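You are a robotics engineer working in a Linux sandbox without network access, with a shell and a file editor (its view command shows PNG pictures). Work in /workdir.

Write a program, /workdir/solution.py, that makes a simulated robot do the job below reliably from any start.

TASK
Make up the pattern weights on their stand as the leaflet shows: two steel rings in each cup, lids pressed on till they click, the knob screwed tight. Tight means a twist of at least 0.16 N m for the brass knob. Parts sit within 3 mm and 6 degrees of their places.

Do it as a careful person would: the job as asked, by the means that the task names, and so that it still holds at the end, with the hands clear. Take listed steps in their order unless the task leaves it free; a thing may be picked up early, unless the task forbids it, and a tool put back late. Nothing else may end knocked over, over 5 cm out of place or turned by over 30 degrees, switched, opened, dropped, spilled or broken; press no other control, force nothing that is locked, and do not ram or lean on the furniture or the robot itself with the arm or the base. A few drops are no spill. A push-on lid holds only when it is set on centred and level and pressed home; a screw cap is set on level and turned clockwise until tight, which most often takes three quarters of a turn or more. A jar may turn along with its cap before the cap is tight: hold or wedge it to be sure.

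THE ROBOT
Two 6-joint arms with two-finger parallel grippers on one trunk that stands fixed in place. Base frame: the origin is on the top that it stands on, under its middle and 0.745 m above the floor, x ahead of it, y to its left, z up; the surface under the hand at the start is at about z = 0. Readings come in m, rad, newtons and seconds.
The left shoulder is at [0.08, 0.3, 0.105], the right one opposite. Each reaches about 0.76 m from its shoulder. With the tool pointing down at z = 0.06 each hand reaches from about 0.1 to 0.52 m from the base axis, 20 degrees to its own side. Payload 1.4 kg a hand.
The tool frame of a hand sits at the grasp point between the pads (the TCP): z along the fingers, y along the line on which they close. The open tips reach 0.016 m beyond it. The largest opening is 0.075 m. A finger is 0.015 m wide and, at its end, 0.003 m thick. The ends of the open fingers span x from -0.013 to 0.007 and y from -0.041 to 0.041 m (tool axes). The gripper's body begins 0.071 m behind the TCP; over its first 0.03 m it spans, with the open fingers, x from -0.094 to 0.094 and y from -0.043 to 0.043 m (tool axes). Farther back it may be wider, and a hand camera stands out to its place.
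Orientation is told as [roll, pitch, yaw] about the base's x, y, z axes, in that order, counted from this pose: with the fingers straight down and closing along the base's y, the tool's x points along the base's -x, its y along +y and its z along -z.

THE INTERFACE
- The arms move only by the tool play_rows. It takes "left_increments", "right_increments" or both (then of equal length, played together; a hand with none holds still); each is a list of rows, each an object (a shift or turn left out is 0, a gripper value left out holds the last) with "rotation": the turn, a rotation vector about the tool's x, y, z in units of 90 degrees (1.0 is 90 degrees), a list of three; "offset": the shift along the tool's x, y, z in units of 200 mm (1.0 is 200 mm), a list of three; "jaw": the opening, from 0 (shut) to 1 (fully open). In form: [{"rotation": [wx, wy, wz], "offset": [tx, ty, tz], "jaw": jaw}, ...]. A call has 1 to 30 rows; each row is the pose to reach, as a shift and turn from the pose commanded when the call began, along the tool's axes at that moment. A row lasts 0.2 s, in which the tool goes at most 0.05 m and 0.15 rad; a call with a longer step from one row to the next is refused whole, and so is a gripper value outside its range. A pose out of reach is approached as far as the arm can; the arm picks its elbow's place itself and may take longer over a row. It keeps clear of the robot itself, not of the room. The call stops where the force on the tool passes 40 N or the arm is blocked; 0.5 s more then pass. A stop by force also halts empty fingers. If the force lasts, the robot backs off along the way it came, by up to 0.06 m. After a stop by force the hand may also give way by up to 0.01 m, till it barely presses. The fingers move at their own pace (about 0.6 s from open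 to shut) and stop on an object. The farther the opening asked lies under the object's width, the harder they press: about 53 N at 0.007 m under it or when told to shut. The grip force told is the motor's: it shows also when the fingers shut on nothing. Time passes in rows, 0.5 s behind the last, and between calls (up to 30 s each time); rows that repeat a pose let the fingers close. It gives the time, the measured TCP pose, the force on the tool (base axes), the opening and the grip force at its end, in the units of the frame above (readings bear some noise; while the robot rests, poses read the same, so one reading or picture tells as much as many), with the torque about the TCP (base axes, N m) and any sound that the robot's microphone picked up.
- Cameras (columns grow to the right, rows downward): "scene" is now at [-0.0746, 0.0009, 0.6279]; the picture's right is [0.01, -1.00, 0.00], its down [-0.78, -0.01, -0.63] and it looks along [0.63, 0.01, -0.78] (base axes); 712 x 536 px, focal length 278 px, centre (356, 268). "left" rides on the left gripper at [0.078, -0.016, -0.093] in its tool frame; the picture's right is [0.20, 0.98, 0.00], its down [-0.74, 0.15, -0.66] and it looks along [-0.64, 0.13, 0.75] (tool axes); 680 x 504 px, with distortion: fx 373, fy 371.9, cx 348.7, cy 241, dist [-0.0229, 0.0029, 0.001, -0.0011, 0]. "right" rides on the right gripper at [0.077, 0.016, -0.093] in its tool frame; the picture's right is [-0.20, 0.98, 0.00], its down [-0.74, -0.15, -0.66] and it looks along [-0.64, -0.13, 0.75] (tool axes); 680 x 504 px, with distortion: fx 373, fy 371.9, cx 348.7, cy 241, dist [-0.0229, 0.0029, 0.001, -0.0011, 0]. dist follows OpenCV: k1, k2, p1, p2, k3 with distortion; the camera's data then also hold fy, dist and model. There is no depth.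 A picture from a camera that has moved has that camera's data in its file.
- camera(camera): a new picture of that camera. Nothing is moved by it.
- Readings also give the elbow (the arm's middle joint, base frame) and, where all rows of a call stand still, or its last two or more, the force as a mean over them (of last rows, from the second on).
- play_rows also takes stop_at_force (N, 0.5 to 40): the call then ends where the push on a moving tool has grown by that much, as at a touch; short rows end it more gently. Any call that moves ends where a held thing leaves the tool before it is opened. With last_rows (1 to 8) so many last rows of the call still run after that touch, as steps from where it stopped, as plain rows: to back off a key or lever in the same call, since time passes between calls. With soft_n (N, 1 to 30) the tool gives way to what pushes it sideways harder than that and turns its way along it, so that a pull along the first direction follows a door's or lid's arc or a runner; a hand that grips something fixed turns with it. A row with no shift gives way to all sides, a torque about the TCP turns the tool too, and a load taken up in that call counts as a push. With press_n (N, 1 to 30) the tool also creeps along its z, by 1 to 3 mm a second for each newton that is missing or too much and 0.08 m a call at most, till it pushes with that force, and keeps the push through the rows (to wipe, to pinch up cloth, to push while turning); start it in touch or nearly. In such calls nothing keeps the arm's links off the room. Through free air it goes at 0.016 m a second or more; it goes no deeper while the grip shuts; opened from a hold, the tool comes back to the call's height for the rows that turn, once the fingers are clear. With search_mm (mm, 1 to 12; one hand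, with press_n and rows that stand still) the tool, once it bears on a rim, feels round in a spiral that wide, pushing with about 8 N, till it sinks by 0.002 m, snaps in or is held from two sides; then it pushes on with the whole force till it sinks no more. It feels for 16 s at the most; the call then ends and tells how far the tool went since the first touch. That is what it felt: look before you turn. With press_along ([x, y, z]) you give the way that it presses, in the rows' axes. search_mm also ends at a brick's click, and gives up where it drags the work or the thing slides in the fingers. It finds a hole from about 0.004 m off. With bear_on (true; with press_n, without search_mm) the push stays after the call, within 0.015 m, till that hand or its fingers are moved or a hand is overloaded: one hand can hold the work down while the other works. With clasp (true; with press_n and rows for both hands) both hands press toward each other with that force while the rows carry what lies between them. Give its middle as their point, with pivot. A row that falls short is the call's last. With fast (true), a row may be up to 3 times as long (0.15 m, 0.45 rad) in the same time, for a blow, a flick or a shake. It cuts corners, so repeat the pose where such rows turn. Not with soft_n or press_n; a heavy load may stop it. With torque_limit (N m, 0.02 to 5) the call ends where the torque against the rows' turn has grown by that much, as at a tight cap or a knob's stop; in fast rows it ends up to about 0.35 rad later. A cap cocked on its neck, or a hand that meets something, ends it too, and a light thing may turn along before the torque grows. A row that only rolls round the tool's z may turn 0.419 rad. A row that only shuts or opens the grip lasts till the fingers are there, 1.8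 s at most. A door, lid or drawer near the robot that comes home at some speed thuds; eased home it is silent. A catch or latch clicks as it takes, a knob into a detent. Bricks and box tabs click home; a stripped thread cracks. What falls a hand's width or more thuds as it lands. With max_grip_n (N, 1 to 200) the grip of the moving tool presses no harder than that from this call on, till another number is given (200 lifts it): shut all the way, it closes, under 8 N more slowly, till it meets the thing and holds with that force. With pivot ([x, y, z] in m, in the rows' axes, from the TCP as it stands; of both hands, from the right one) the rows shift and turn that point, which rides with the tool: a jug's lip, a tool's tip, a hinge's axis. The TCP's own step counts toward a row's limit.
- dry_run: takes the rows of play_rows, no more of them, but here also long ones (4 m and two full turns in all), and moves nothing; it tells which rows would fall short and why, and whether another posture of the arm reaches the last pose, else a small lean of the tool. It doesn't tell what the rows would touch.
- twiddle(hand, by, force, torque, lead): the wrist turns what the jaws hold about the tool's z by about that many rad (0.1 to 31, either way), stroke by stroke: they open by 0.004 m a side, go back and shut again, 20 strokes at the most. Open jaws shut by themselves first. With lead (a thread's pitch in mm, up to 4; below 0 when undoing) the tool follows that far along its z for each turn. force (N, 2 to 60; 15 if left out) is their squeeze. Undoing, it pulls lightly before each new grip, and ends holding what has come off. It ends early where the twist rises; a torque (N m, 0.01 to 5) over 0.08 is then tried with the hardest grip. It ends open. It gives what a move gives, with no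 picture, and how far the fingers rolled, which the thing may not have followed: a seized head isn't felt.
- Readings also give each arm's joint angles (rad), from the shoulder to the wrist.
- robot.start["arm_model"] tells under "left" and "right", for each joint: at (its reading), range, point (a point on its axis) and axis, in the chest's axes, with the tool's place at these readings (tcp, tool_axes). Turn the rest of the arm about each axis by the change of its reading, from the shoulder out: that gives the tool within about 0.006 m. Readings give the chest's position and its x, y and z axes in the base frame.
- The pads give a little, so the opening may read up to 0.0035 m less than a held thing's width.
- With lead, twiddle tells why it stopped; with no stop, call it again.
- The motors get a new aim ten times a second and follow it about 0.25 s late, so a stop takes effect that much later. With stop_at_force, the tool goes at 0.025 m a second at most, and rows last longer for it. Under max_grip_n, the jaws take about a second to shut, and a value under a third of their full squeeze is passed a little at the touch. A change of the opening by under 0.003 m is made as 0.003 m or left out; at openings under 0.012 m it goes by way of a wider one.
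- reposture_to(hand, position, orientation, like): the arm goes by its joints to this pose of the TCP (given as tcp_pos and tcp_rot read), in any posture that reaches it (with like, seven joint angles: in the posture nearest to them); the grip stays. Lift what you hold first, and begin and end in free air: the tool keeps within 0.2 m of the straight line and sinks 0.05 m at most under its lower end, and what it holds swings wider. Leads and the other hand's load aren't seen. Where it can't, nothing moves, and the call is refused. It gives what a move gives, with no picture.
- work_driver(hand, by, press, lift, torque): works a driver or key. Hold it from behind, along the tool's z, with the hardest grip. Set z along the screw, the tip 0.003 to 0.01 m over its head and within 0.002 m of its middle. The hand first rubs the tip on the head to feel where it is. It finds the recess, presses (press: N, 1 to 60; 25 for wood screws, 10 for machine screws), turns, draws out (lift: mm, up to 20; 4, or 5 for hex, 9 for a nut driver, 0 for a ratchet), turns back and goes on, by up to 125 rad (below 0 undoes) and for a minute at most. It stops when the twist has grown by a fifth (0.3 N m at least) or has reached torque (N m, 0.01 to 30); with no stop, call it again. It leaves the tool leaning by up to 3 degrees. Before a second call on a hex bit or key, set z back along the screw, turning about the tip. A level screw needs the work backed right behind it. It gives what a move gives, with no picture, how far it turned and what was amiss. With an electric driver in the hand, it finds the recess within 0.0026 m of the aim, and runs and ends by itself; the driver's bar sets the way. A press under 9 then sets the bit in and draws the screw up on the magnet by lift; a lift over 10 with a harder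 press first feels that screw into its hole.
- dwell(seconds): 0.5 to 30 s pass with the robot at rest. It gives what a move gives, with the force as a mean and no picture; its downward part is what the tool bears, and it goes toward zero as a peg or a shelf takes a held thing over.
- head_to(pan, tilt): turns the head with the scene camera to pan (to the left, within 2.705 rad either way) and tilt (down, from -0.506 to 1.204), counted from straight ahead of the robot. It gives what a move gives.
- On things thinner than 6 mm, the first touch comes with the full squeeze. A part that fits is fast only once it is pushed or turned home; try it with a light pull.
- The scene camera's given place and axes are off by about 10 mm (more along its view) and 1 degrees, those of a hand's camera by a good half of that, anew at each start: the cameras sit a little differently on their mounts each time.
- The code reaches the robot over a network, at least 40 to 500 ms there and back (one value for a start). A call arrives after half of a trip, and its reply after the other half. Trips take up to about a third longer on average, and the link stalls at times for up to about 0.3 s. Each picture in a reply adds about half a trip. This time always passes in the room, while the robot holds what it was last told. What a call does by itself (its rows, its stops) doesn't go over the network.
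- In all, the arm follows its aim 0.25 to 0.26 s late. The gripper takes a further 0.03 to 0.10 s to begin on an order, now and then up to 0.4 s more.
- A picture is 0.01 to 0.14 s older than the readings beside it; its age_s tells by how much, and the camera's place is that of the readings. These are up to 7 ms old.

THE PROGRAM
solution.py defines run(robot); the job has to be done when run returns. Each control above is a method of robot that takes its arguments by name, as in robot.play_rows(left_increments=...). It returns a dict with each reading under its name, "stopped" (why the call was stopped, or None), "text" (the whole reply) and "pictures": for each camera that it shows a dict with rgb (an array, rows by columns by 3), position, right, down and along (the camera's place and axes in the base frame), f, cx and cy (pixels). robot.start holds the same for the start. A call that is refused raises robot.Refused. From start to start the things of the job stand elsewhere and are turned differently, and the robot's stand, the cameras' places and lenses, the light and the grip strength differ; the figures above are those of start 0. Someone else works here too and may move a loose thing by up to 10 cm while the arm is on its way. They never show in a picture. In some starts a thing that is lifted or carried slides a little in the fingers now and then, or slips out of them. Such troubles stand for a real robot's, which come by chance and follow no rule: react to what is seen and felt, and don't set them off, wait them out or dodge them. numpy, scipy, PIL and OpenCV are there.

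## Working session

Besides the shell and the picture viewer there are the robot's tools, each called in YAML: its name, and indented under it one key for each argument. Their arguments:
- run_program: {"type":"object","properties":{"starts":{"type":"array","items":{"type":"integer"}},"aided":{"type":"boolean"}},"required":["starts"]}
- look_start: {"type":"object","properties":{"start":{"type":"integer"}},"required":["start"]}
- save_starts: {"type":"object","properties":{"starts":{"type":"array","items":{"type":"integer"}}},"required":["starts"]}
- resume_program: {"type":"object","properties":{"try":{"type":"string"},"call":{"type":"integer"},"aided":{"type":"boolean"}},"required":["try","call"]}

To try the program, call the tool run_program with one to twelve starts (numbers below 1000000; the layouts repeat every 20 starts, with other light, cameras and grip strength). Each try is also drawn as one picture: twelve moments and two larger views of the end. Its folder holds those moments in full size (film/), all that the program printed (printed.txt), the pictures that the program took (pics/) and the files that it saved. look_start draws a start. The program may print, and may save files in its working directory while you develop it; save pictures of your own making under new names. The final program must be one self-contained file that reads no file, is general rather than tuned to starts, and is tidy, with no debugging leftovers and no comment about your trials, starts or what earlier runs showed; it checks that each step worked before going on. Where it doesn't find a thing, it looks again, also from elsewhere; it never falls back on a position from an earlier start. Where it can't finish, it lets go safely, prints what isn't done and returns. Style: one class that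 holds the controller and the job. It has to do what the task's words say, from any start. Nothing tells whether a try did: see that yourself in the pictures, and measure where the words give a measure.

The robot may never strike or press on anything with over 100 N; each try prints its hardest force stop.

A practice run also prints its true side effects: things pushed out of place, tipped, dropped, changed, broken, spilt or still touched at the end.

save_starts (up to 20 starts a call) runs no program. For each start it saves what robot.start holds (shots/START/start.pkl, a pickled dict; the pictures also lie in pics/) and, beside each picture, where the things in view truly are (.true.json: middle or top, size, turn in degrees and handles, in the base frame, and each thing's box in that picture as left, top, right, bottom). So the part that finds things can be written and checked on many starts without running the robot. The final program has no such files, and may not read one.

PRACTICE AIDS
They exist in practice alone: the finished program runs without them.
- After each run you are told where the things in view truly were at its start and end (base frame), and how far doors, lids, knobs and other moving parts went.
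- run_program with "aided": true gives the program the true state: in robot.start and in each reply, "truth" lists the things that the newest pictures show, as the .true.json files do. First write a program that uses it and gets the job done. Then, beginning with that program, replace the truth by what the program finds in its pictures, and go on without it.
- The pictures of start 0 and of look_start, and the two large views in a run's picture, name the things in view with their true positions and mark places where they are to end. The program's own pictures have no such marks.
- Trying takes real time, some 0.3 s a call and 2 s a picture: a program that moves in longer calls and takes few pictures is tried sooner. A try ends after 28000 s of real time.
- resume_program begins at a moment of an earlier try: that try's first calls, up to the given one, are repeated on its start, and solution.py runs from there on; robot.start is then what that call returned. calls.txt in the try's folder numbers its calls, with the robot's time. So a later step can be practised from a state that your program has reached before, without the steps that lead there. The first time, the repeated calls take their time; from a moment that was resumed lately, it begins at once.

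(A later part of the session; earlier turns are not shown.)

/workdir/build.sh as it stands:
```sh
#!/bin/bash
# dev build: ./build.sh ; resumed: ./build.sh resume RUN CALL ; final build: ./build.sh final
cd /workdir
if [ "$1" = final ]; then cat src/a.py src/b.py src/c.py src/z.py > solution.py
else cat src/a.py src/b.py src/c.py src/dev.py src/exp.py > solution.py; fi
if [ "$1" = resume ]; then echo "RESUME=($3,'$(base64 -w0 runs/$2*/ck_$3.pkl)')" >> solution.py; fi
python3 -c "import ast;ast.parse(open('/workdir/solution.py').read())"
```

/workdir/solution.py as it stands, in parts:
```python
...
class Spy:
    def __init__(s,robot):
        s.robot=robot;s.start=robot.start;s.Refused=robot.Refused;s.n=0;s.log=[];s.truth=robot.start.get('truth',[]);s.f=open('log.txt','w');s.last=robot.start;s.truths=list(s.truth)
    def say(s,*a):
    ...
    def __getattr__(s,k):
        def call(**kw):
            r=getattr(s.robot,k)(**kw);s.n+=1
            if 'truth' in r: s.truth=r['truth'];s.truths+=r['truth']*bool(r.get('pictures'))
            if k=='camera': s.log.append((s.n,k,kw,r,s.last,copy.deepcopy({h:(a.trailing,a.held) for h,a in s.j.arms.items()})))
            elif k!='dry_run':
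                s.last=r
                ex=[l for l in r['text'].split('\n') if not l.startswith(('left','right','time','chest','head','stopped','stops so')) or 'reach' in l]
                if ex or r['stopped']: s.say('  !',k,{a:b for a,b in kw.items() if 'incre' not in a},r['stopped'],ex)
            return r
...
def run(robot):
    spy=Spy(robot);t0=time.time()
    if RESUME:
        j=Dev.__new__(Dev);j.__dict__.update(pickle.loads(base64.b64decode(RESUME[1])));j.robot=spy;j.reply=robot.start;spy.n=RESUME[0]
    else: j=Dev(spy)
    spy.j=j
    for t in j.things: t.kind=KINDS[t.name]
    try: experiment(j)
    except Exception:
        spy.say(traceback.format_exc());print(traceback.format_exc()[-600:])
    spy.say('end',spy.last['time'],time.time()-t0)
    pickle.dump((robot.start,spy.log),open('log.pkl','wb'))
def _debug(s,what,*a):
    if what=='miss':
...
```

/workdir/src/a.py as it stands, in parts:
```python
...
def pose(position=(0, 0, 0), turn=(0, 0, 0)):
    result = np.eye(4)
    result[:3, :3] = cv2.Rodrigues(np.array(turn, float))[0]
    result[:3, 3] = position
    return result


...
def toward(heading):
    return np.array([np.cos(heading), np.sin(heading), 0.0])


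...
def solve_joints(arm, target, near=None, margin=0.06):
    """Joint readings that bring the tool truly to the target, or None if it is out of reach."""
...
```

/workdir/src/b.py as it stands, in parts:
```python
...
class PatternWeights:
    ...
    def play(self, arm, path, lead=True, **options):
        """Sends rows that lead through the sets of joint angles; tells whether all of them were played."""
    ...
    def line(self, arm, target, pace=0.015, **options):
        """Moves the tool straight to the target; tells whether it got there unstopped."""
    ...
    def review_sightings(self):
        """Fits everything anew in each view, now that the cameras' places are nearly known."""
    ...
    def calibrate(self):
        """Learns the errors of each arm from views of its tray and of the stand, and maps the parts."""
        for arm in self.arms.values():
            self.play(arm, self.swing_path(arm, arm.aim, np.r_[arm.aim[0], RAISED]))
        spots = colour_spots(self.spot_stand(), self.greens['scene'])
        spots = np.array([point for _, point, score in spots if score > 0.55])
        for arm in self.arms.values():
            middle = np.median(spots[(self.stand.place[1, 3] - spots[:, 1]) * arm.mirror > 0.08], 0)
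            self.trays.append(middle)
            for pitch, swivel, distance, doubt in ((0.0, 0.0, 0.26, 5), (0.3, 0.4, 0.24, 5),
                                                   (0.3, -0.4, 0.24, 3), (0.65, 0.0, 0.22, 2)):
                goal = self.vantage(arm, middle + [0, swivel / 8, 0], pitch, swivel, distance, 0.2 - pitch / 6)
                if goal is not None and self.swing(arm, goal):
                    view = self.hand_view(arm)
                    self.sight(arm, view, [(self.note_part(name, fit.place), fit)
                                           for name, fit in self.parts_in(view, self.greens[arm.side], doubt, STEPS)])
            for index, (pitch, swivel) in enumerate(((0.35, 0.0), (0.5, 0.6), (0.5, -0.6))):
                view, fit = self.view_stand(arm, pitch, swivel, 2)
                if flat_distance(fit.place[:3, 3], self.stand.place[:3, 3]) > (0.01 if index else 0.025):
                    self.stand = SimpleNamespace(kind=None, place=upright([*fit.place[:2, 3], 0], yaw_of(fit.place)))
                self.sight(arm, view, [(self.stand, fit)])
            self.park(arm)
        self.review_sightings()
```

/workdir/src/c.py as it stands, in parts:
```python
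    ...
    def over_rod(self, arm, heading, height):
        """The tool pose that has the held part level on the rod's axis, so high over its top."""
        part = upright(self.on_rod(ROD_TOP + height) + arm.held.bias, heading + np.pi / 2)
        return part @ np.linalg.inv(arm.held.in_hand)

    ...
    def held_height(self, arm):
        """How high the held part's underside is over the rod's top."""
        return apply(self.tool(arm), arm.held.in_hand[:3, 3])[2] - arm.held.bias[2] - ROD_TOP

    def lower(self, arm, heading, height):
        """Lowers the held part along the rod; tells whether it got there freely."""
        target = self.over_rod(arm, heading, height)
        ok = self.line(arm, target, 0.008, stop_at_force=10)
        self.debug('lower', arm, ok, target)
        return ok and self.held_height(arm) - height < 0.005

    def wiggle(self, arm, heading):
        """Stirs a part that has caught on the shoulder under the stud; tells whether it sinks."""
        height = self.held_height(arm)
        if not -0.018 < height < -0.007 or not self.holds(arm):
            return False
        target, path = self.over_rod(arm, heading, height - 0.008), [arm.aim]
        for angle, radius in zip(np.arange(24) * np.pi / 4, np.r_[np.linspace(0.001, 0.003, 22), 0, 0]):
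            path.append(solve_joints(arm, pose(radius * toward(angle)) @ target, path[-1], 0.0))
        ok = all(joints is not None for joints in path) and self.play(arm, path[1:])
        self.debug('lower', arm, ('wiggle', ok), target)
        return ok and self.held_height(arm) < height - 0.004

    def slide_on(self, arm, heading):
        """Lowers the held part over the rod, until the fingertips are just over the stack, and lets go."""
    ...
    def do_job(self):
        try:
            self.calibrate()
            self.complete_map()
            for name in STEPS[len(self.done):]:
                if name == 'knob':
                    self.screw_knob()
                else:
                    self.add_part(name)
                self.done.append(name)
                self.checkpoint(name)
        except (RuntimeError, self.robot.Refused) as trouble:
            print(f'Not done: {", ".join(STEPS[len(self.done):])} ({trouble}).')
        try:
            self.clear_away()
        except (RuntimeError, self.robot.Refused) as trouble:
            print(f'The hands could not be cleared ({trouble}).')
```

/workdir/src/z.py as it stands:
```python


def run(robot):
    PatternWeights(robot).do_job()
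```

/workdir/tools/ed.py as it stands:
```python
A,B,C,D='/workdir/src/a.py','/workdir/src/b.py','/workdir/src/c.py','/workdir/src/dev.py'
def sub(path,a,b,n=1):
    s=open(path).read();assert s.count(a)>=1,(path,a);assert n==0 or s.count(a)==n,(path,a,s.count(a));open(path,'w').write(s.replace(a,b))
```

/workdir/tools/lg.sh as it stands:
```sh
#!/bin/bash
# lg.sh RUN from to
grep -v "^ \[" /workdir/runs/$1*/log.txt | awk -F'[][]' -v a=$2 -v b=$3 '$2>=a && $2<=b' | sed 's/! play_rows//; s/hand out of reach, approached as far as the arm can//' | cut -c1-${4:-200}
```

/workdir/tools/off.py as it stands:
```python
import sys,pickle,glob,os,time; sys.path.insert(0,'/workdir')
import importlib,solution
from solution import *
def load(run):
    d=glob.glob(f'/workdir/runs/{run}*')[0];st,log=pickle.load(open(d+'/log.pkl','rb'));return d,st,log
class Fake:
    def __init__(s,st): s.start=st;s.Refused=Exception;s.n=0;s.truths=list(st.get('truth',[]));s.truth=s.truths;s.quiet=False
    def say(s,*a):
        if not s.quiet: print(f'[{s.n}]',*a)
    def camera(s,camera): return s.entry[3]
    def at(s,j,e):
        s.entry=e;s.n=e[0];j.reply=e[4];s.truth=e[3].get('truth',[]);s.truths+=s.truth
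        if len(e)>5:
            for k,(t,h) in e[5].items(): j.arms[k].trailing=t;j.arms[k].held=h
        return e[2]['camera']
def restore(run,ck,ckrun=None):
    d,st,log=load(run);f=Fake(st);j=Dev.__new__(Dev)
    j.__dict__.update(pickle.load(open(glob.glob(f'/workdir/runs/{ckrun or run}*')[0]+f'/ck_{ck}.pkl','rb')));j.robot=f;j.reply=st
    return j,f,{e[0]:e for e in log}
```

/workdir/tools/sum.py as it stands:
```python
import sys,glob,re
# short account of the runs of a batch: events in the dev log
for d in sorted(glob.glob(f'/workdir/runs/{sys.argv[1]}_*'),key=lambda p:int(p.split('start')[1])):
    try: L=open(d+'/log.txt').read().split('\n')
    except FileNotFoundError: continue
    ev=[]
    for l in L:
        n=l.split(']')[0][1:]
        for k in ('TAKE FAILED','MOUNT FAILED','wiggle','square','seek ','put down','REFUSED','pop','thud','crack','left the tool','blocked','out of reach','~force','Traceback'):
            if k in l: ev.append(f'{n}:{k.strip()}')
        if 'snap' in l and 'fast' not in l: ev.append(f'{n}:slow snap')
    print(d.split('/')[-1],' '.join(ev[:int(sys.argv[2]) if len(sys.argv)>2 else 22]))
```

run_program:
  starts: [40,41,42,43,44,45,46,48,49,50,51,52]
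  aided: true

```text
start 40: the program ran to its end; ended at 1634 s after 607 calls; force stops 0; side effects: none; picture: runs/051_start40/film.png
truly, at the start (base frame, m): weight stand middle [0.395, 0.078, 0.083], turned -102.0 degrees; weight cup middle [0.3, 0.301, 0.018], turned -101.0 degrees; steel ring middle [0.324, -0.131, 0.009], turned -91.0 degrees; steel ring middle [0.419, -0.133, 0.009], turned -91.0 degrees; weight cup middle [0.333, 0.482, 0.018], turned -101.0 degrees; steel ring middle [0.323, -0.203, 0.009], turned -91.0 degrees; steel ring middle [0.418, -0.205, 0.009], turned -91.0 degrees; weight cup middle [0.316, 0.391, 0.018], turned -101.0 degrees; steel ring middle [0.322, -0.275, 0.009], turned -91.0 degrees; steel ring middle [0.417, -0.277, 0.009], turned -91.0 degrees; ring pincushion middle [0.415, -0.346, 0.018], turned -91.0 degrees; weight lid middle [0.415, 0.373, 0.012], turned -101.0 degrees; weight lid middle [0.398, 0.282, 0.012], turned -101.0 degrees; weight lid middle [0.431, 0.463, 0.012], turned -101.0 degrees; brass knob middle [0.32, -0.344, 0.015], turned -91.0 degrees; ring tray middle [0.372, -0.237, 0.007], turned -91.0 degrees
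truly, at the end (base frame, m): weight stand middle [0.395, 0.078, 0.083], turned -102.0 degrees; weight cup middle [0.395, 0.078, 0.037], turned -102.0 degrees; weight cup middle [0.394, 0.078, 0.072], turned -161.0 degrees; weight cup middle [0.395, 0.079, 0.106], turned -163.0 degrees; ring pincushion middle [0.395, 0.078, 0.14], turned -35.0 degrees; weight lid middle [0.395, 0.078, 0.052], turned -161.0 degrees; weight lid middle [0.394, 0.078, 0.086], turned -101.0 degrees; weight lid middle [0.395, 0.079, 0.121], turned -163.0 degrees; brass knob middle [0.395, 0.078, 0.165], turned -33.0 degrees; cup tray middle [0.365, 0.382, 0.007], turned -101.0 degrees; ring tray middle [0.373, -0.237, 0.007], turned -91.0 degrees

start 41: the program ran to its end; ended at 1738 s after 625 calls; force stops 0; side effects: none; picture: runs/051_start41/film.png
truly, at the start (base frame, m): weight stand middle [0.356, -0.032, 0.083], turned -82.0 degrees; weight cup middle [0.345, 0.164, 0.018], turned -77.0 degrees; steel ring middle [0.325, -0.211, 0.009], turned -85.0 degrees; steel ring middle [0.42, -0.204, 0.009], turned -85.0 degrees; weight cup middle [0.304, 0.344, 0.018], turned -77.0 degrees; steel ring middle [0.331, -0.283, 0.009], turned -85.0 degrees; steel ring middle [0.426, -0.275, 0.009], turned -85.0 degrees; weight cup middle [0.324, 0.254, 0.018], turned -77.0 degrees; steel ring middle [0.337, -0.355, 0.009], turned -85.0 degrees; steel ring middle [0.431, -0.347, 0.009], turned -85.0 degrees; ring pincushion middle [0.437, -0.416, 0.018], turned -85.0 degrees; weight lid middle [0.422, 0.276, 0.012], turned -77.0 degrees; weight lid middle [0.442, 0.187, 0.012], turned -77.0 degrees; weight lid middle [0.401, 0.366, 0.012], turned -77.0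 degrees; brass knob middle [0.342, -0.423, 0.015], turned -85.0 degrees; cup tray middle [0.373, 0.265, 0.007], turned -77.0 degrees
truly, at the end (base frame, m): weight stand middle [0.407, -0.018, 0.083], turned -81.0 degrees; weight cup middle [0.407, -0.018, 0.037], turned -80.0 degrees; weight cup middle [0.407, -0.018, 0.072], turned -80.0 degrees; weight cup middle [0.407, -0.018, 0.106], turned -140.0 degrees; ring pincushion middle [0.407, -0.019, 0.14], turned -29.0 degrees; weight lid middle [0.407, -0.018, 0.052], turned -140.0 degrees; weight lid middle [0.407, -0.018, 0.086], turned -140.0 degrees; weight lid middle [0.407, -0.018, 0.121], turned -140.0 degrees; brass knob middle [0.407, -0.018, 0.165], turned -22.0 degrees; ring tray middle [0.384, -0.312, 0.007], turned -85.0 degrees; cup tray middle [0.373, 0.265, 0.007], turned -77.0 degrees

start 42: the program ran to its end; ended at 1647 s after 612 calls; force stops 0; side effects: none; picture: runs/051_start42/film.png
truly, at the start (base frame, m): weight stand middle [0.324, 0.078, 0.083], turned -85.0 degrees; weight cup middle [0.236, 0.266, 0.018], turned -91.0 degrees; steel ring middle [0.295, -0.104, 0.009], turned -103.0 degrees; steel ring middle [0.388, -0.125, 0.009], turned -103.0 degrees; steel ring middle [0.279, -0.174, 0.009], turned -103.0 degrees; steel ring middle [0.372, -0.195, 0.009], turned -103.0 degrees; weight cup middle [0.238, 0.358, 0.018], turned -91.0 degrees; steel ring middle [0.263, -0.244, 0.009], turned -103.0 degrees; steel ring middle [0.356, -0.265, 0.009], turned -103.0 degrees; ring pincushion middle [0.34, -0.333, 0.018], turned -103.0 degrees; weight lid middle [0.338, 0.356, 0.012], turned -91.0 degrees; weight lid middle [0.336, 0.264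, 0.012], turned -91.0 degrees; weight lid middle [0.34, 0.448, 0.012], turned -91.0 degrees; brass knob middle [0.248, -0.312, 0.015], turned -103.0 degrees; ring tray middle [0.32, -0.217, 0.007], turned -103.0 degrees; cup tray middle [0.288, 0.357, 0.007], turned -91.0 degrees
truly, at the end (base frame, m): weight stand middle [0.324, 0.078, 0.083], turned -85.0 degrees; weight cup middle [0.324, 0.078, 0.037], turned 154.0 degrees; weight cup middle [0.324, 0.077, 0.072], turned -146.0 degrees; weight cup middle [0.324, 0.078, 0.106], turned 155.0 degrees; ring pincushion middle [0.324, 0.077, 0.14], turned -41.0 degrees; weight lid middle [0.324, 0.078, 0.052], turned 154.0 degrees; weight lid middle [0.324, 0.077, 0.086], turned -146.0 degrees; weight lid middle [0.324, 0.078, 0.121], turned -145.0 degrees; brass knob middle [0.324, 0.078, 0.165], turned -8.0 degrees; cup tray middle [0.288, 0.357, 0.007], turned -91.0 degrees; ring tray middle [0.321, -0.217, 0.007], turned -103.0 degrees

start 43: the program ran to its end; ended at 1726 s after 577 calls; force stops 0; side effects: none; picture: runs/051_start43/film.png
truly, at the start (base frame, m): weight stand middle [0.288, -0.018, 0.083], turned -95.0 degrees; weight cup middle [0.26, 0.169, 0.018], turned -91.0 degrees; steel ring middle [0.263, -0.229, 0.009], turned -86.0 degrees; steel ring middle [0.357, -0.222, 0.009], turned -86.0 degrees; weight cup middle [0.264, 0.353, 0.018], turned -91.0 degrees; steel ring middle [0.268, -0.301, 0.009], turned -86.0 degrees; steel ring middle [0.363, -0.293, 0.009], turned -86.0 degrees; weight cup middle [0.262, 0.261, 0.018], turned -91.0 degrees; steel ring middle [0.274, -0.372, 0.009], turned -86.0 degrees; steel ring middle [0.368, -0.365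, 0.009], turned -86.0 degrees; ring pincushion middle [0.374, -0.434, 0.018], turned -86.0 degrees; weight lid middle [0.362, 0.258, 0.012], turned -91.0 degrees; weight lid middle [0.36, 0.166, 0.012], turned -91.0 degrees; weight lid middle [0.364, 0.35, 0.012], turned -91.0 degrees; ring tray middle [0.32, -0.33, 0.007], turned -86.0 degrees; cup tray middle [0.312, 0.26, 0.007], turned -91.0 degrees
truly, at the end (base frame, m): weight stand middle [0.288, -0.018, 0.083], turned -95.0 degrees; weight cup middle [0.288, -0.018, 0.037], turned -154.0 degrees; weight cup middle [0.288, -0.018, 0.072], turned 146.0 degrees; weight cup middle [0.288, -0.018, 0.106], turned -96.0 degrees; ring pincushion middle [0.288, -0.018, 0.14], turned -11.0 degrees; weight lid middle [0.288, -0.018, 0.052], turned -154.0 degrees; weight lid middle [0.288, -0.018, 0.086], turned -153.0 degrees; weight lid middle [0.288, -0.018, 0.121], turned -156.0 degrees; brass knob middle [0.288, -0.018, 0.165], turned -1.0 degrees; ring tray middle [0.321, -0.329, 0.007], turned -86.0 degrees; cup tray middle [0.312, 0.26, 0.007], turned -91.0 degrees

start 44: the program ran to its end; ended at 1646 s after 613 calls; force stops 0; side effects: none; picture: runs/051_start44/film.png
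truly, at the start (base frame, m): weight stand middle [0.359, 0.072, 0.083], turned -91.0 degrees; weight cup middle [0.279, 0.299, 0.018], turned -105.0 degrees; steel ring middle [0.29, -0.105, 0.009], turned -88.0 degrees; steel ring middle [0.385, -0.102, 0.009], turned -88.0 degrees; weight cup middle [0.326, 0.477, 0.018], turned -105.0 degrees; steel ring middle [0.293, -0.177, 0.009], turned -88.0 degrees; steel ring middle [0.388, -0.174, 0.009], turned -88.0 degrees; weight cup middle [0.302, 0.388, 0.018], turned -105.0 degrees; steel ring middle [0.295, -0.249, 0.009], turned -88.0 degrees; steel ring middle [0.39, -0.246, 0.009], turned -88.0 degrees; ring pincushion middle [0.393, -0.315, 0.018], turned -88.0 degrees; weight lid middle [0.399, 0.363, 0.012], turned -105.0 degrees; weight lid middle [0.376, 0.274, 0.012], turned -105.0 degrees; weight lid middle [0.423, 0.452, 0.012], turned -105.0 degrees; brass knob middle [0.298, -0.318, 0.015], turned -88.0 degrees; cup tray middle [0.351, 0.375, 0.007], turned -105.0 degrees
truly, at the end (base frame, m): weight stand middle [0.359, 0.072, 0.083], turned -91.0 degrees; weight cup middle [0.36, 0.072, 0.037], turned 150.0 degrees; weight cup middle [0.36, 0.072, 0.072], turned 150.0 degrees; weight cup middle [0.359, 0.072, 0.106], turned 151.0 degrees; ring pincushion middle [0.36, 0.072, 0.14], turned -14.0 degrees; weight lid middle [0.36, 0.072, 0.052], turned 150.0 degrees; weight lid middle [0.36, 0.072, 0.086], turned -150.0 degrees; weight lid middle [0.359, 0.072, 0.121], turned 150.0 degrees; brass knob middle [0.359, 0.072, 0.165], turned -14.0 degrees; cup tray middle [0.351, 0.375, 0.007], turned -105.0 degrees; ring tray middle [0.344, -0.208, 0.007], turned -88.0 degrees

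start 45: the program ran to its end; ended at 1893 s after 631 calls; force stops 0; side effects: none; picture: runs/051_start45/film.png
truly, at the start (base frame, m): weight stand middle [0.387, 0.086, 0.083], turned -78.0 degrees; weight cup middle [0.294, 0.295, 0.018], turned -82.0 degrees; steel ring middle [0.282, -0.138, 0.009], turned -80.0 degrees; steel ring middle [0.375, -0.121, 0.009], turned -80.0 degrees; steel ring middle [0.295, -0.209, 0.009], turned -80.0 degrees; steel ring middle [0.388, -0.191, 0.009], turned -80.0 degrees; weight cup middle [0.282, 0.386, 0.018], turned -82.0 degrees; steel ring middle [0.308, -0.279, 0.009], turned -80.0 degrees; steel ring middle [0.401, -0.262, 0.009], turned -80.0 degrees; ring pincushion middle [0.414, -0.33, 0.018], turned -80.0 degrees; weight lid middle [0.381, 0.4, 0.012], turned -82.0 degrees; weight lid middle [0.393, 0.308, 0.012], turned -82.0 degrees; weight lid middle [0.368, 0.491, 0.012], turned -82.0 degrees; brass knob middle [0.32, -0.347, 0.015], turned -80.0 degrees; ring tray middle [0.35, -0.232, 0.007], turned -80.0 degrees; cup tray middle [0.331, 0.393, 0.007], turned -82.0 degrees
truly, at the end (base frame, m): weight stand middle [0.387, 0.086, 0.083], turned -78.0 degrees; weight cup middle [0.387, 0.086, 0.037], turned -79.0 degrees; weight cup middle [0.386, 0.086, 0.072], turned 164.0 degrees; weight cup middle [0.387, 0.086, 0.106], turned 162.0 degrees; ring pincushion middle [0.387, 0.085, 0.14], turned -23.0 degrees; weight lid middle [0.387, 0.086, 0.052], turned -140.0 degrees; weight lid middle [0.386, 0.086, 0.086], turned -136.0 degrees; weight lid middle [0.387, 0.086, 0.121], turned -138.0 degrees; brass knob middle [0.387, 0.086, 0.165], turned -23.0 degrees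; cup tray middle [0.331, 0.393, 0.007], turned -82.0 degrees; ring tray middle [0.35, -0.232, 0.007], turned -80.0 degrees

start 46: the program ran to its end; ended at 1549 s after 572 calls; force stops 0; side effects: none; picture: runs/051_start46/film.png
truly, at the start (base frame, m): weight stand middle [0.248, -0.024, 0.083], turned -94.0 degrees; weight cup middle [0.198, 0.165, 0.018], turned -94.0 degrees; steel ring middle [0.234, -0.193, 0.009], turned -99.0 degrees; steel ring middle [0.328, -0.209, 0.009], turned -99.0 degrees; weight cup middle [0.212, 0.349, 0.018], turned -94.0 degrees; steel ring middle [0.223, -0.264, 0.009], turned -99.0 degrees; steel ring middle [0.317, -0.28, 0.009], turned -99.0 degrees; weight cup middle [0.205, 0.257, 0.018], turned -94.0 degrees; steel ring middle [0.211, -0.335, 0.009], turned -99.0 degrees; steel ring middle [0.305, -0.351, 0.009], turned -99.0 degrees; ring pincushion middle [0.294, -0.419, 0.018], turned -99.0 degrees; weight lid middle [0.305, 0.249, 0.012], turned -94.0 degrees; weight lid middle [0.298, 0.158, 0.012], turned -94.0 degrees; weight lid middle [0.312, 0.341, 0.012], turned -94.0 degrees; ring tray middle [0.267, -0.305, 0.007], turned -99.0 degrees; cup tray middle [0.255, 0.253, 0.007], turned -94.0 degrees
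truly, at the end (base frame, m): weight stand middle [0.248, -0.024, 0.083], turned -94.0 degrees; weight cup middle [0.249, -0.024, 0.037], turned -154.0 degrees; weight cup middle [0.248, -0.024, 0.072], turned -94.0 degrees; weight cup middle [0.249, -0.024, 0.106], turned 145.0 degrees; ring pincushion middle [0.248, -0.024, 0.14], turned -17.0 degrees; weight lid middle [0.249, -0.024, 0.052], turned -153.0 degrees; weight lid middle [0.248, -0.024, 0.086], turned -154.0 degrees; weight lid middle [0.249, -0.024, 0.121], turned -155.0 degrees; brass knob middle [0.248, -0.024, 0.165], turned 40.0 degrees; ring tray middle [0.267, -0.305, 0.007], turned -99.0 degrees; cup tray middle [0.255, 0.253, 0.007], turned -94.0 degrees

start 48: the program ran to its end; ended at 1791 s after 596 calls; force stops 0; side effects: none; picture: runs/051_start48/film.png
truly, at the start (base frame, m): weight stand middle [0.388, 0.019, 0.083], turned -105.0 degrees; weight cup middle [0.343, 0.237, 0.018], turned -79.0 degrees; steel ring middle [0.298, -0.173, 0.009], turned -92.0 degrees; steel ring middle [0.393, -0.176, 0.009], turned -92.0 degrees; weight cup middle [0.307, 0.417, 0.018], turned -79.0 degrees; steel ring middle [0.295, -0.244, 0.009], turned -92.0 degrees; steel ring middle [0.39, -0.248, 0.009], turned -92.0 degrees; weight cup middle [0.325, 0.327, 0.018], turned -79.0 degrees; steel ring middle [0.292, -0.316, 0.009], turned -92.0 degrees; steel ring middle [0.387, -0.32, 0.009], turned -92.0 degrees; ring pincushion middle [0.385, -0.389, 0.018], turned -92.0 degrees; weight lid middle [0.423, 0.347, 0.012], turned -79.0 degrees; weight lid middle [0.441, 0.256, 0.012], turned -79.0 degrees; weight lid middle [0.405, 0.437, 0.012], turned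 -79.0 degrees; brass knob middle [0.29, -0.385, 0.015], turned -92.0 degrees; cup tray middle [0.374, 0.337, 0.007], turned -79.0 degrees
truly, at the end (base frame, m): weight stand middle [0.388, 0.019, 0.083], turned -105.0 degrees; weight cup middle [0.388, 0.019, 0.037], turned -104.0 degrees; weight cup middle [0.388, 0.019, 0.072], turned -106.0 degrees; weight cup middle [0.388, 0.019, 0.106], turned -104.0 degrees; ring pincushion middle [0.388, 0.019, 0.14], turned -4.0 degrees; weight lid middle [0.388, 0.019, 0.052], turned -104.0 degrees; weight lid middle [0.388, 0.019, 0.086], turned -105.0 degrees; weight lid middle [0.388, 0.019, 0.121], turned -105.0 degrees; brass knob middle [0.388, 0.019, 0.165], turned -19.0 degrees; cup tray middle [0.374, 0.337, 0.007], turned -79.0 degrees; ring tray middle [0.344, -0.279, 0.007], turned -92.0 degrees

start 49: the program ran to its end; ended at 1688 s after 571 calls; force stops 0; side effects: none; picture: runs/051_start49/film.png
truly, at the start (base frame, m): weight stand middle [0.34, -0.034, 0.083], turned -97.0 degrees; weight cup middle [0.272, 0.156, 0.018], turned -75.0 degrees; steel ring middle [0.264, -0.208, 0.009], turned -102.0 degrees; steel ring middle [0.357, -0.228, 0.009], turned -102.0 degrees; weight cup middle [0.224, 0.334, 0.018], turned -75.0 degrees; steel ring middle [0.25, -0.279, 0.009], turned -102.0 degrees; steel ring middle [0.343, -0.298, 0.009], turned -102.0 degrees; weight cup middle [0.248, 0.245, 0.018], turned -75.0 degrees; steel ring middle [0.235, -0.349, 0.009], turned -102.0 degrees; steel ring middle [0.328, -0.369, 0.009], turned -102.0 degrees; ring pincushion middle [0.314, -0.436, 0.018], turned -102.0 degrees; weight lid middle [0.345, 0.271,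 0.012], turned -75.0 degrees; weight lid middle [0.369, 0.182, 0.012], turned -75.0 degrees; weight lid middle [0.321, 0.36, 0.012], turned -75.0 degrees; cup tray middle [0.296, 0.258, 0.007], turned -75.0 degrees; ring tray middle [0.292, -0.321, 0.007], turned -102.0 degrees
truly, at the end (base frame, m): weight stand middle [0.339, -0.035, 0.083], turned -98.0 degrees; weight cup middle [0.339, -0.035, 0.037], turned -159.0 degrees; weight cup middle [0.339, -0.035, 0.072], turned 142.0 degrees; weight cup middle [0.34, -0.034, 0.106], turned -158.0 degrees; ring pincushion middle [0.339, -0.035, 0.14], turned -31.0 degrees; weight lid middle [0.339, -0.035, 0.052], turned -159.0 degrees; weight lid middle [0.339, -0.035, 0.086], turned -159.0 degrees; weight lid middle [0.34, -0.034, 0.121], turned -158.0 degrees; brass knob middle [0.339, -0.035, 0.165], turned 6.0 degrees; ring tray middle [0.293, -0.32, 0.007], turned -102.0 degrees; cup tray middle [0.296, 0.258, 0.007], turned -75.0 degrees

start 50: the program did not end by itself; ended at 1344 s after 510 calls; force stops 0; side effects: weights cushion is still touched; picture: runs/051_start50/film.png
truly, at the start (base frame, m): weight stand middle [0.333, 0.073, 0.083], turned -92.0 degrees; weight cup middle [0.29, 0.289, 0.018], turned -73.0 degrees; steel ring middle [0.296, -0.096, 0.009], turned -101.0 degrees; steel ring middle [0.389, -0.114, 0.009], turned -101.0 degrees; weight cup middle [0.237, 0.465, 0.018], turned -73.0 degrees; steel ring middle [0.283, -0.167, 0.009], turned -101.0 degrees; steel ring middle [0.376, -0.184, 0.009], turned -101.0 degrees; weight cup middle [0.264, 0.377, 0.018], turned -73.0 degrees; steel ring middle [0.269, -0.237, 0.009], turned -101.0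 degrees; steel ring middle [0.363, -0.255, 0.009], turned -101.0 degrees; ring pincushion middle [0.35, -0.323, 0.018], turned -101.0 degrees; weight lid middle [0.36, 0.405, 0.012], turned -73.0 degrees; weight lid middle [0.386, 0.317, 0.012], turned -73.0 degrees; weight lid middle [0.333, 0.494, 0.012], turned -73.0 degrees; brass knob middle [0.257, -0.305, 0.015], turned -101.0 degrees; ring tray middle [0.326, -0.208, 0.007], turned -101.0 degrees
truly, at the end (base frame, m): weight stand middle [0.333, 0.073, 0.083], turned -92.0 degrees; weight cup middle [0.333, 0.073, 0.037], turned -152.0 degrees; weight cup middle [0.333, 0.073, 0.072], turned 150.0 degrees; weight cup middle [0.333, 0.073, 0.106], turned 146.0 degrees; ring pincushion middle [0.334, 0.079, 0.188], turned -43.0 degrees; weight lid middle [0.333, 0.073, 0.052], turned -151.0 degrees; weight lid middle [0.333, 0.073, 0.086], turned -150.0 degrees; weight lid middle [0.333, 0.073, 0.121], turned -154.0 degrees; brass knob middle [0.257, -0.305, 0.015], turned -101.0 degrees; pattern weight set leaflet middle [0.577, 0.075, 0.133], turned -90.0 degrees; cup tray middle [0.312, 0.391, 0.007], turned -73.0 degrees; ring tray middle [0.326, -0.208, 0.007], turned -101.0 degrees

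start 51: the program ran to its end; ended at 1705 s after 574 calls; force stops 0; side effects: none; picture: runs/051_start51/film.png
truly, at the start (base frame, m): weight stand middle [0.351, -0.041, 0.083], turned -90.0 degrees; weight cup middle [0.309, 0.153, 0.018], turned -78.0 degrees; steel ring middle [0.29, -0.207, 0.009], turned -87.0 degrees; steel ring middle [0.385, -0.202, 0.009], turned -87.0 degrees; weight cup middle [0.272, 0.333, 0.018], turned -78.0 degrees; steel ring middle [0.293, -0.278, 0.009], turned -87.0 degrees; steel ring middle [0.388, -0.274, 0.009], turned -87.0 degrees; weight cup middle [0.29, 0.243, 0.018], turned -78.0 degrees; steel ring middle [0.297, -0.35, 0.009], turned -87.0 degrees; steel ring middle [0.392, -0.346, 0.009], turned -87.0 degrees; ring pincushion middle [0.395, -0.415, 0.018], turned -87.0 degrees; weight lid middle [0.388, 0.264, 0.012], turned -78.0 degrees; weight lid middle [0.407, 0.173, 0.012], turned -78.0 degrees; weight lid middle [0.369, 0.354, 0.012], turned -78.0 degrees; brass knob middle [0.3, -0.419, 0.015], turned -87.0 degrees; ring tray middle [0.345, -0.309, 0.007], turned -87.0 degrees
truly, at the end (base frame, m): weight stand middle [0.351, -0.041, 0.083], turned -90.0 degrees; weight cup middle [0.351, -0.041, 0.037], turned -89.0 degrees; weight cup middle [0.351, -0.041, 0.072], turned -90.0 degrees; weight cup middle [0.35, -0.041, 0.106], turned -150.0 degrees; ring pincushion middle [0.351, -0.041, 0.14], turned -27.0 degrees; weight lid middle [0.351, -0.041, 0.052], turned -149.0 degrees; weight lid middle [0.351, -0.041, 0.086], turned -150.0 degrees; weight lid middle [0.35, -0.041, 0.121], turned -151.0 degrees; brass knob middle [0.351, -0.041, 0.165], turned -21.0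 degrees; ring tray middle [0.345, -0.309, 0.007], turned -87.0 degrees; cup tray middle [0.339, 0.253, 0.007], turned -78.0 degrees

start 52: the program ran to its end; ended at 1679 s after 596 calls; force stops 0; side effects: none; picture: runs/051_start52/film.png
truly, at the start (base frame, m): weight stand middle [0.338, 0.108, 0.083], turned -90.0 degrees; weight cup middle [0.322, 0.354, 0.018], turned -98.0 degrees; steel ring middle [0.281, -0.051, 0.009], turned -90.0 degrees; steel ring middle [0.376, -0.052, 0.009], turned -90.0 degrees; steel ring middle [0.281, -0.123, 0.009], turned -90.0 degrees; steel ring middle [0.376, -0.124, 0.009], turned -90.0 degrees; weight cup middle [0.335, 0.445, 0.018], turned -98.0 degrees; steel ring middle [0.28, -0.195, 0.009], turned -90.0 degrees; steel ring middle [0.375, -0.196, 0.009], turned -90.0 degrees; ring pincushion middle [0.375, -0.265, 0.018], turned -90.0 degrees; weight lid middle [0.434, 0.431, 0.012], turned -98.0 degrees; weight lid middle [0.421, 0.34, 0.012], turned -98.0 degrees; weight lid middle [0.447, 0.522, 0.012], turned -98.0 degrees; brass knob middle [0.28, -0.264, 0.015], turned -90.0 degrees; cup tray middle [0.384, 0.438, 0.007], turned -98.0 degrees; ring tray middle [0.331, -0.157, 0.007], turned -90.0 degrees
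truly, at the end (base frame, m): weight stand middle [0.338, 0.108, 0.083], turned -90.0 degrees; weight cup middle [0.338, 0.108, 0.037], turned -149.0 degrees; weight cup middle [0.338, 0.108, 0.072], turned 150.0 degrees; weight cup middle [0.337, 0.108, 0.106], turned 151.0 degrees; ring pincushion middle [0.338, 0.108, 0.14], turned -27.0 degrees; weight lid middle [0.338, 0.108, 0.052], turned 150.0 degrees; weight lid middle [0.338, 0.108, 0.086], turned -150.0 degrees; weight lid middle [0.337, 0.108, 0.121], turned 151.0 degrees; brass knob middle [0.338, 0.108, 0.165], turned -24.0 degrees; cup tray middle [0.384, 0.438, 0.007], turned -98.0 degrees; ring tray middle [0.331, -0.157, 0.007], turned -90.0 degrees
```

```bash
cd /workdir; python3 tools/sum.py 051; ls runs/051_start50 | grep -v "^o\|^ck"; cat runs/051_start50/printed.txt | tail -20; tail -8 runs/051_start50/log.txt | cut -c1-220; tail -4 runs/051_start50/calls.txt; ls -la --time-style=full-iso runs/051_start50/log.txt runs/051_start50/o5* runs/051_start50/film.png runs/051_start50/ck_4* runs/051_start49/log.txt
```

```text
051_start40 51:TAKE FAILED 55:seek
051_start41 47:seek 86:MOUNT FAILED 239:wiggle
051_start42 47:seek 119:TAKE FAILED 122:seek 325:wiggle
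051_start43 48:seek 80:wiggle 226:TAKE FAILED 229:seek
051_start44 89:left the tool 89:TAKE FAILED 93:seek 132:square 609:out of reach
051_start45 83:TAKE FAILED 87:seek 374:wiggle
051_start46 36:out of reach 47:seek 50:out of reach 219:thud 219:left the tool 219:MOUNT FAILED 222:seek 311:wiggle 402:wiggle
051_start48 
051_start49 
051_start50 63:put down
051_start51 
051_start52 
calls.txt
film
film.png
log.txt
pics
printed.txt
solution.py
[492]   hover pincushion q 0.92 [ 0.4 -0.7 -0. ] blend [ 0.3 -0.6  0.1]
[496]   settle 3 [1.5 0.8 0. ]
[497]   hover pincushion q 0.90 [ 1.2  0.  -0.5] blend [0.2 0.2 0. ]
[497]   placed [ 349.6 -324.2    5.2] minus true [-0.4 -1.2]
[499]   settle 2 [0.5 0.  1.1]
[500]   grip lag (fwd,left,up) [-2.7 -0.3 -1.1] tip z 14.1 [-0.8, 0.7, 1.8]
[508]   settle 2 [1.1 0.  1. ]
[510]   view right q 0.94/85 0.77/73 d [ 1.2  4.4 10.8] stand [ 0.2 -1.9  1.2] tilt 0.8
507 1337.8 s play_rows
508 1342.5 s play_rows
509 1342.8 s camera
510 1343.3 s camera
-rw-r--r-- 1 agent agent   25867 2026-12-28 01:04:11.664083835 +0000 runs/051_start49/log.txt
-rw-r--r-- 1 agent agent   27842 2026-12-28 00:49:01.569837221 +0000 runs/051_start50/ck_413.pkl
-rw-r--r-- 1 agent agent   21665 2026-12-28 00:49:46.776177544 +0000 runs/051_start50/ck_446.pkl
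-rw-r--r-- 1 agent agent   30082 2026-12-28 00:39:30.024803274 +0000 runs/051_start50/ck_47.pkl
-rw-r--r-- 1 agent agent   19634 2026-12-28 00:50:48.197991670 +0000 runs/051_start50/ck_488.pkl
-rw-r--r-- 1 agent agent 1349414 1970-01-01 00:00:00.000000000 +0000 runs/051_start50/film.png
-rw-r--r-- 1 agent agent   22008 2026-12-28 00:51:22.747371867 +0000 runs/051_start50/log.txt
-rw-r--r-- 1 agent agent  208422 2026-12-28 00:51:22.747371867 +0000 runs/051_start50/o510r.jpg
```

```bash
cd /workdir && free -m; cat /sys/fs/cgroup/memory.max /sys/fs/cgroup/memory.peak /sys/fs/cgroup/memory.events 2>/dev/null; nproc; df -h /workdir | tail -1; du -sh runs; ls -la runs/051_start49/log.pkl; ls runs/051_start50/pics | tail -6; dmesg 2>/dev/null | tail -5
```

```text
               total        used        free      shared  buff/cache   available
Mem:            3984         363        3275          13         583        3621
Swap:              0           0           0
2
/dev/vda        252G  9.5G   72G  12% /
7.9G	runs
-rw-r--r-- 1 agent agent 94515326 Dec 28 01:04 runs/051_start49/log.pkl
556_right.json
556_right.png
569_right.json
569_right.png
570_left.json
570_left.png
```

```bash
cd /workdir; for s in 40 41 42 43 44 45 46 48 49 51 52; do echo -n "$s: "; grep -A100 "knob run down" runs/051_start$s/log.txt | grep -E "tighten|left the" | tail -6 | awk '{if($0~/left the/) printf " ROLL"; else {for(i=1;i<=NF;i++) if($i=="Tz") t=$(i+1); k=$NF; sub(/k/,"",k); printf " %s@%s", t,k}}END{print ""}'; done; tools/lg.sh 051_start44 604 615 250; tools/lg.sh 051_start46 34 52 200 | grep -v map; tools/lg.sh 051_start41 80 100 160
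```

```text
40:  0.0@165:159 0.04@165:114 0.04@165:69 0.06@165:22 0.17@165:-23 0.7@165:-33
41:  0.06@165:3 0.22@165:-11 0.39@165:-22 0.41@165:-22 0.38@165:-22 0.38@165:-22
42:  0.05@165:52 -0.02@165:41 0.3@165:-7 0.31@165:-8 0.37@165:-8 0.33@165:-8
43:  0.04@165:108 0.01@165:61 0.18@165:15 0.21@165:1 0.15@165:-1 0.49@165:-1
44:  0.02@165:126 0.08@165:81 0.02@165:35 0.0@165:21 0.3@165:-12 0.46@165:-14
45:  0.03@165:135 0.0@165:90 0.03@165:45 0.02@165:33 0.29@165:-13 0.56@165:-23
46:  0.07@165:-162 0.03@165:-173 0.07@165:139 0.04@165:93 0.01@165:81 0.44@165:40
48:  0.07@165:132 0.04@165:117 0.04@165:72 0.03@165:26 0.03@165:11 0.42@165:-19
49:  0.01@165:136 0.05@165:88 0.05@165:43 0.1@165:29 0.16@165:6 0.49@165:6
51:  0.07@165:5 0.22@165:-9 0.34@165:-21 0.37@165:-21 0.33@165:-21 0.36@165:-21
52:  0.04@165:98 0.03@165:52 0.01@165:44 0.14@165:-3 -0.01@165:-24 0.72@165:-24
[605]    tighten h 62.1 tip [  1.1   2.4 162.1]  Tz 0.3 o 0.0261 s83:-91 c37:150 c72:150 c106:151 p140:-14 k165:-12
[608]    tighten h 83.8 tip [  0.1   3.5 161.7]  Tz 0.46 o 0.027 s83:-91 c37:150 c72:150 c106:151 p140:-14 k165:-14
[609]    {} None ["right : row 1 (row 1: the arm can't take that pose from this posture; short by 0.0 m and 0.052 rad)"]
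[613] checkpoint knob 1646.3
[613] end 1646.3 1578.5975441932678
[35]  parts ring:0.90 ring:0.86 ring:0.97 ring:0.84 ring:0.95 pincushion:0.93 knob:1.00
[35] sight right 6 deg [ 0.3 -0.4  0.1 -3.6 -1.2  5.6] mm [-10.9  -7.6   2.7] jit [-0.1 -0.1  0.  -0.6  0.4 -1.4]
[36]    {} None ["right : row 10 (row 10: the arm would meet the robot's body; short by 0.006 m and 0.122 rad)"]
[36]   ~play right 24 from [ 22.6 -48.9 225.1 133.8 184.3  99. ] to [ -94.3  -52.7  234.7  145.1   94.4 -177.4] off [ 77.    1.6  -5.9  -7.4  58.9 180.7]
[39] sight right 1 deg [ 0.4 -0.6  0.1 -3.3 -1.   5.5] mm [-10.1  -9.2   1.9] jit [-0.  -0.  -0.1 -0.9 -0.   0. ]
[41] sight right 1 deg [ 0.3 -0.5  0.2 -3.4 -0.9  5.5] mm [-10.3  -9.1   2.5] jit [-0.  -0.  -0.  -0.6  0.  -0. ]
[45] sight right 1 deg [ 0.5  0.2  0.3 -4.2 -1.2  5.6] mm [-13.3 -11.7   5. ] jit [-0.1 -0.1 -0.2 -0.9  1.5 -0.3]
[46] checkpoint calibrated 116.6
[47]    seek knob [ 263. -276.   16.] 1 [ 200. -370.   16.]
[49]  parts ring:0.89 ring:0.92 ring:0.89 knob:1.00 ring:0.80 ring:0.95 pincushion:0.89
[50]    {} None ["right : row 3 (row 3: the arm would meet the robot's body; short by 0.004 m and 0.052 rad)"]
[50]   ~play right 23 from [ -79.2  -55.3  232.8  132.8  132.4 -126.1] to [  1.5 -61.9 235.5 141.  188.8 128.1] off [ -75.     4.5   -1.8   -7.3  -52.  -237.1]
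[52]    fetch white cup left [199.3 166.9   5. ] 0.85 -4
[84]   settle 2 [ 1.3  0.2 -0.5]
[86]   view left q 0.73/201 0.25/81 d [-1.8 -3.2 10.9] stand [3.9 2.2 0.2] tilt 0.4
[86]   view right q 0.79/82 0.26/189 d [ 5.3 -9.4 10. ] stand [-3.4  6.3  1.6] tilt 0.3
[86]    MOUNT FAILED None 0.0551 [('cup', 356, -35, 188, -82.0, 0)]
```

```bash
cd /workdir && python3 - <<'E'
import sys;sys.path.insert(0,'tools')
from ed import *
sub(B,"        self.review_sightings()\n","        self.review_sightings()\n        self.sightings.clear()\n") if open(B).read().endswith("self.review_sightings()\n") else open(B,'a').write("\n        self.sightings.clear()\n")
sub(C,'''        target = self.over_rod(arm, heading, height)
        ok = self.line(arm, target, 0.008, stop_at_force=10)
        self.debug('lower', arm, ok, target)
        return ok and self.held_height(arm) - height < 0.005
''','''        unstopped = self.line(arm, self.over_rod(arm, heading, height), 0.008, stop_at_force=10)
        self.debug('lower', arm, unstopped, self.over_rod(arm, heading, height))
        return unstopped and self.held_height(arm) - height < 0.005
''')
sub(C,'''            path.append(solve_joints(arm, pose(radius * toward(angle)) @ target, path[-1], 0.0))
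        ok = all(joints is not None for joints in path) and self.play(arm, path[1:])
        self.debug('lower', arm, ('wiggle', ok), target)
        return ok and self.held_height(arm) < height - 0.004
''','''            path.append(solve_joints(arm, pose(radius * toward(angle)) @ target, path[-1], 0.0))
            if path[-1] is None:
                return False
        self.debug('say', 'wiggle', height * 1e3)
        return self.play(arm, path[1:]) and self.held_height(arm) < height - 0.004
''')
sub(C,"except (RuntimeError, self.robot.Refused) as trouble:","except Exception as trouble:",2)
sub(C,'''            print(f'Not done''','''            self.debug('say', traceback.format_exc())
            print(f'Not done''')
sub(D,"if k=='camera': s.log.append((s.n,k,kw,r,s.last,copy.deepcopy({h:(a.trailing,a.held) for h,a in s.j.arms.items()})))","if k=='camera': pickle.dump((s.n,k,kw,r,s.last,{h:(a.trailing,a.held) for h,a in s.j.arms.items()}),s.pk);s.pk.flush()")
sub(D,"s.f=open('log.txt','w');","s.f=open('log.txt','w');s.pk=open('log2.pkl','wb');pickle.dump(robot.start,s.pk);")
sub(D,"    pickle.dump((robot.start,spy.log),open('log.pkl','wb'))\n","")
sub('tools/off.py',"d=glob.glob(f'/workdir/runs/{run}*')[0];st,log=pickle.load(open(d+'/log.pkl','rb'));return d,st,log","""d=glob.glob(f'/workdir/runs/{run}*')[0]
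    if os.path.exists(d+'/log.pkl'): st,log=pickle.load(open(d+'/log.pkl','rb'));return d,st,log
    f=open(d+'/log2.pkl','rb');st=pickle.load(f);log=[]
    while f.peek(1): log.append(pickle.load(f))
    return d,st,log""")
sub('build.sh','then cat src/a.py src/b.py src/c.py src/z.py > solution.py',"then cat src/a.py src/b.py src/c.py src/z.py | grep -v -E '^ *self\\.(debug|checkpoint)\\(' | cat -s | python3 tools/blank.py > solution.py")
E
cat > tools/blank.py <<'E'
import sys,re
s=sys.stdin.read()
s=re.sub(r'\n\n(def |class |# -{20})',r'\n\n\n\1',s)
s=re.sub(r'(# -{20}[^\n]*)\n\n\n',r'\1\n\n',s)
sys.stdout.write(s.rstrip('\n')+'\n')
E
tail -c 200 src/b.py | cat -A | tail -4; head -c 100 src/c.py | cat -A | head -3; ./build.sh final; python3 -m pyflakes solution.py 2>&1 | head; python3 -m pycodestyle --max-line-length=120 solution.py 2>&1 | head; wc solution.py; awk 'length>120' solution.py | wc -l; grep -n -E "debug|checkpoint|traceback" solution.py
```

```text
                self.sight(arm, view, [(self.stand, fit)])$
            self.park(arm)$
        self.review_sightings()$
        self.sightings.clear()$
$
    # ------------------------------------------------------------ finding things again$
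$
python3.13: No module named pyflakes
python3.13: No module named pycodestyle
 1702 10234 88791 solution.py
1
```

```bash
cd /workdir && rm -f runs/03*/log.pkl runs/02*/log.pkl runs/01*/log.pkl runs/04[0-4]*/log.pkl; ./build.sh
```

```text
(no output)
```

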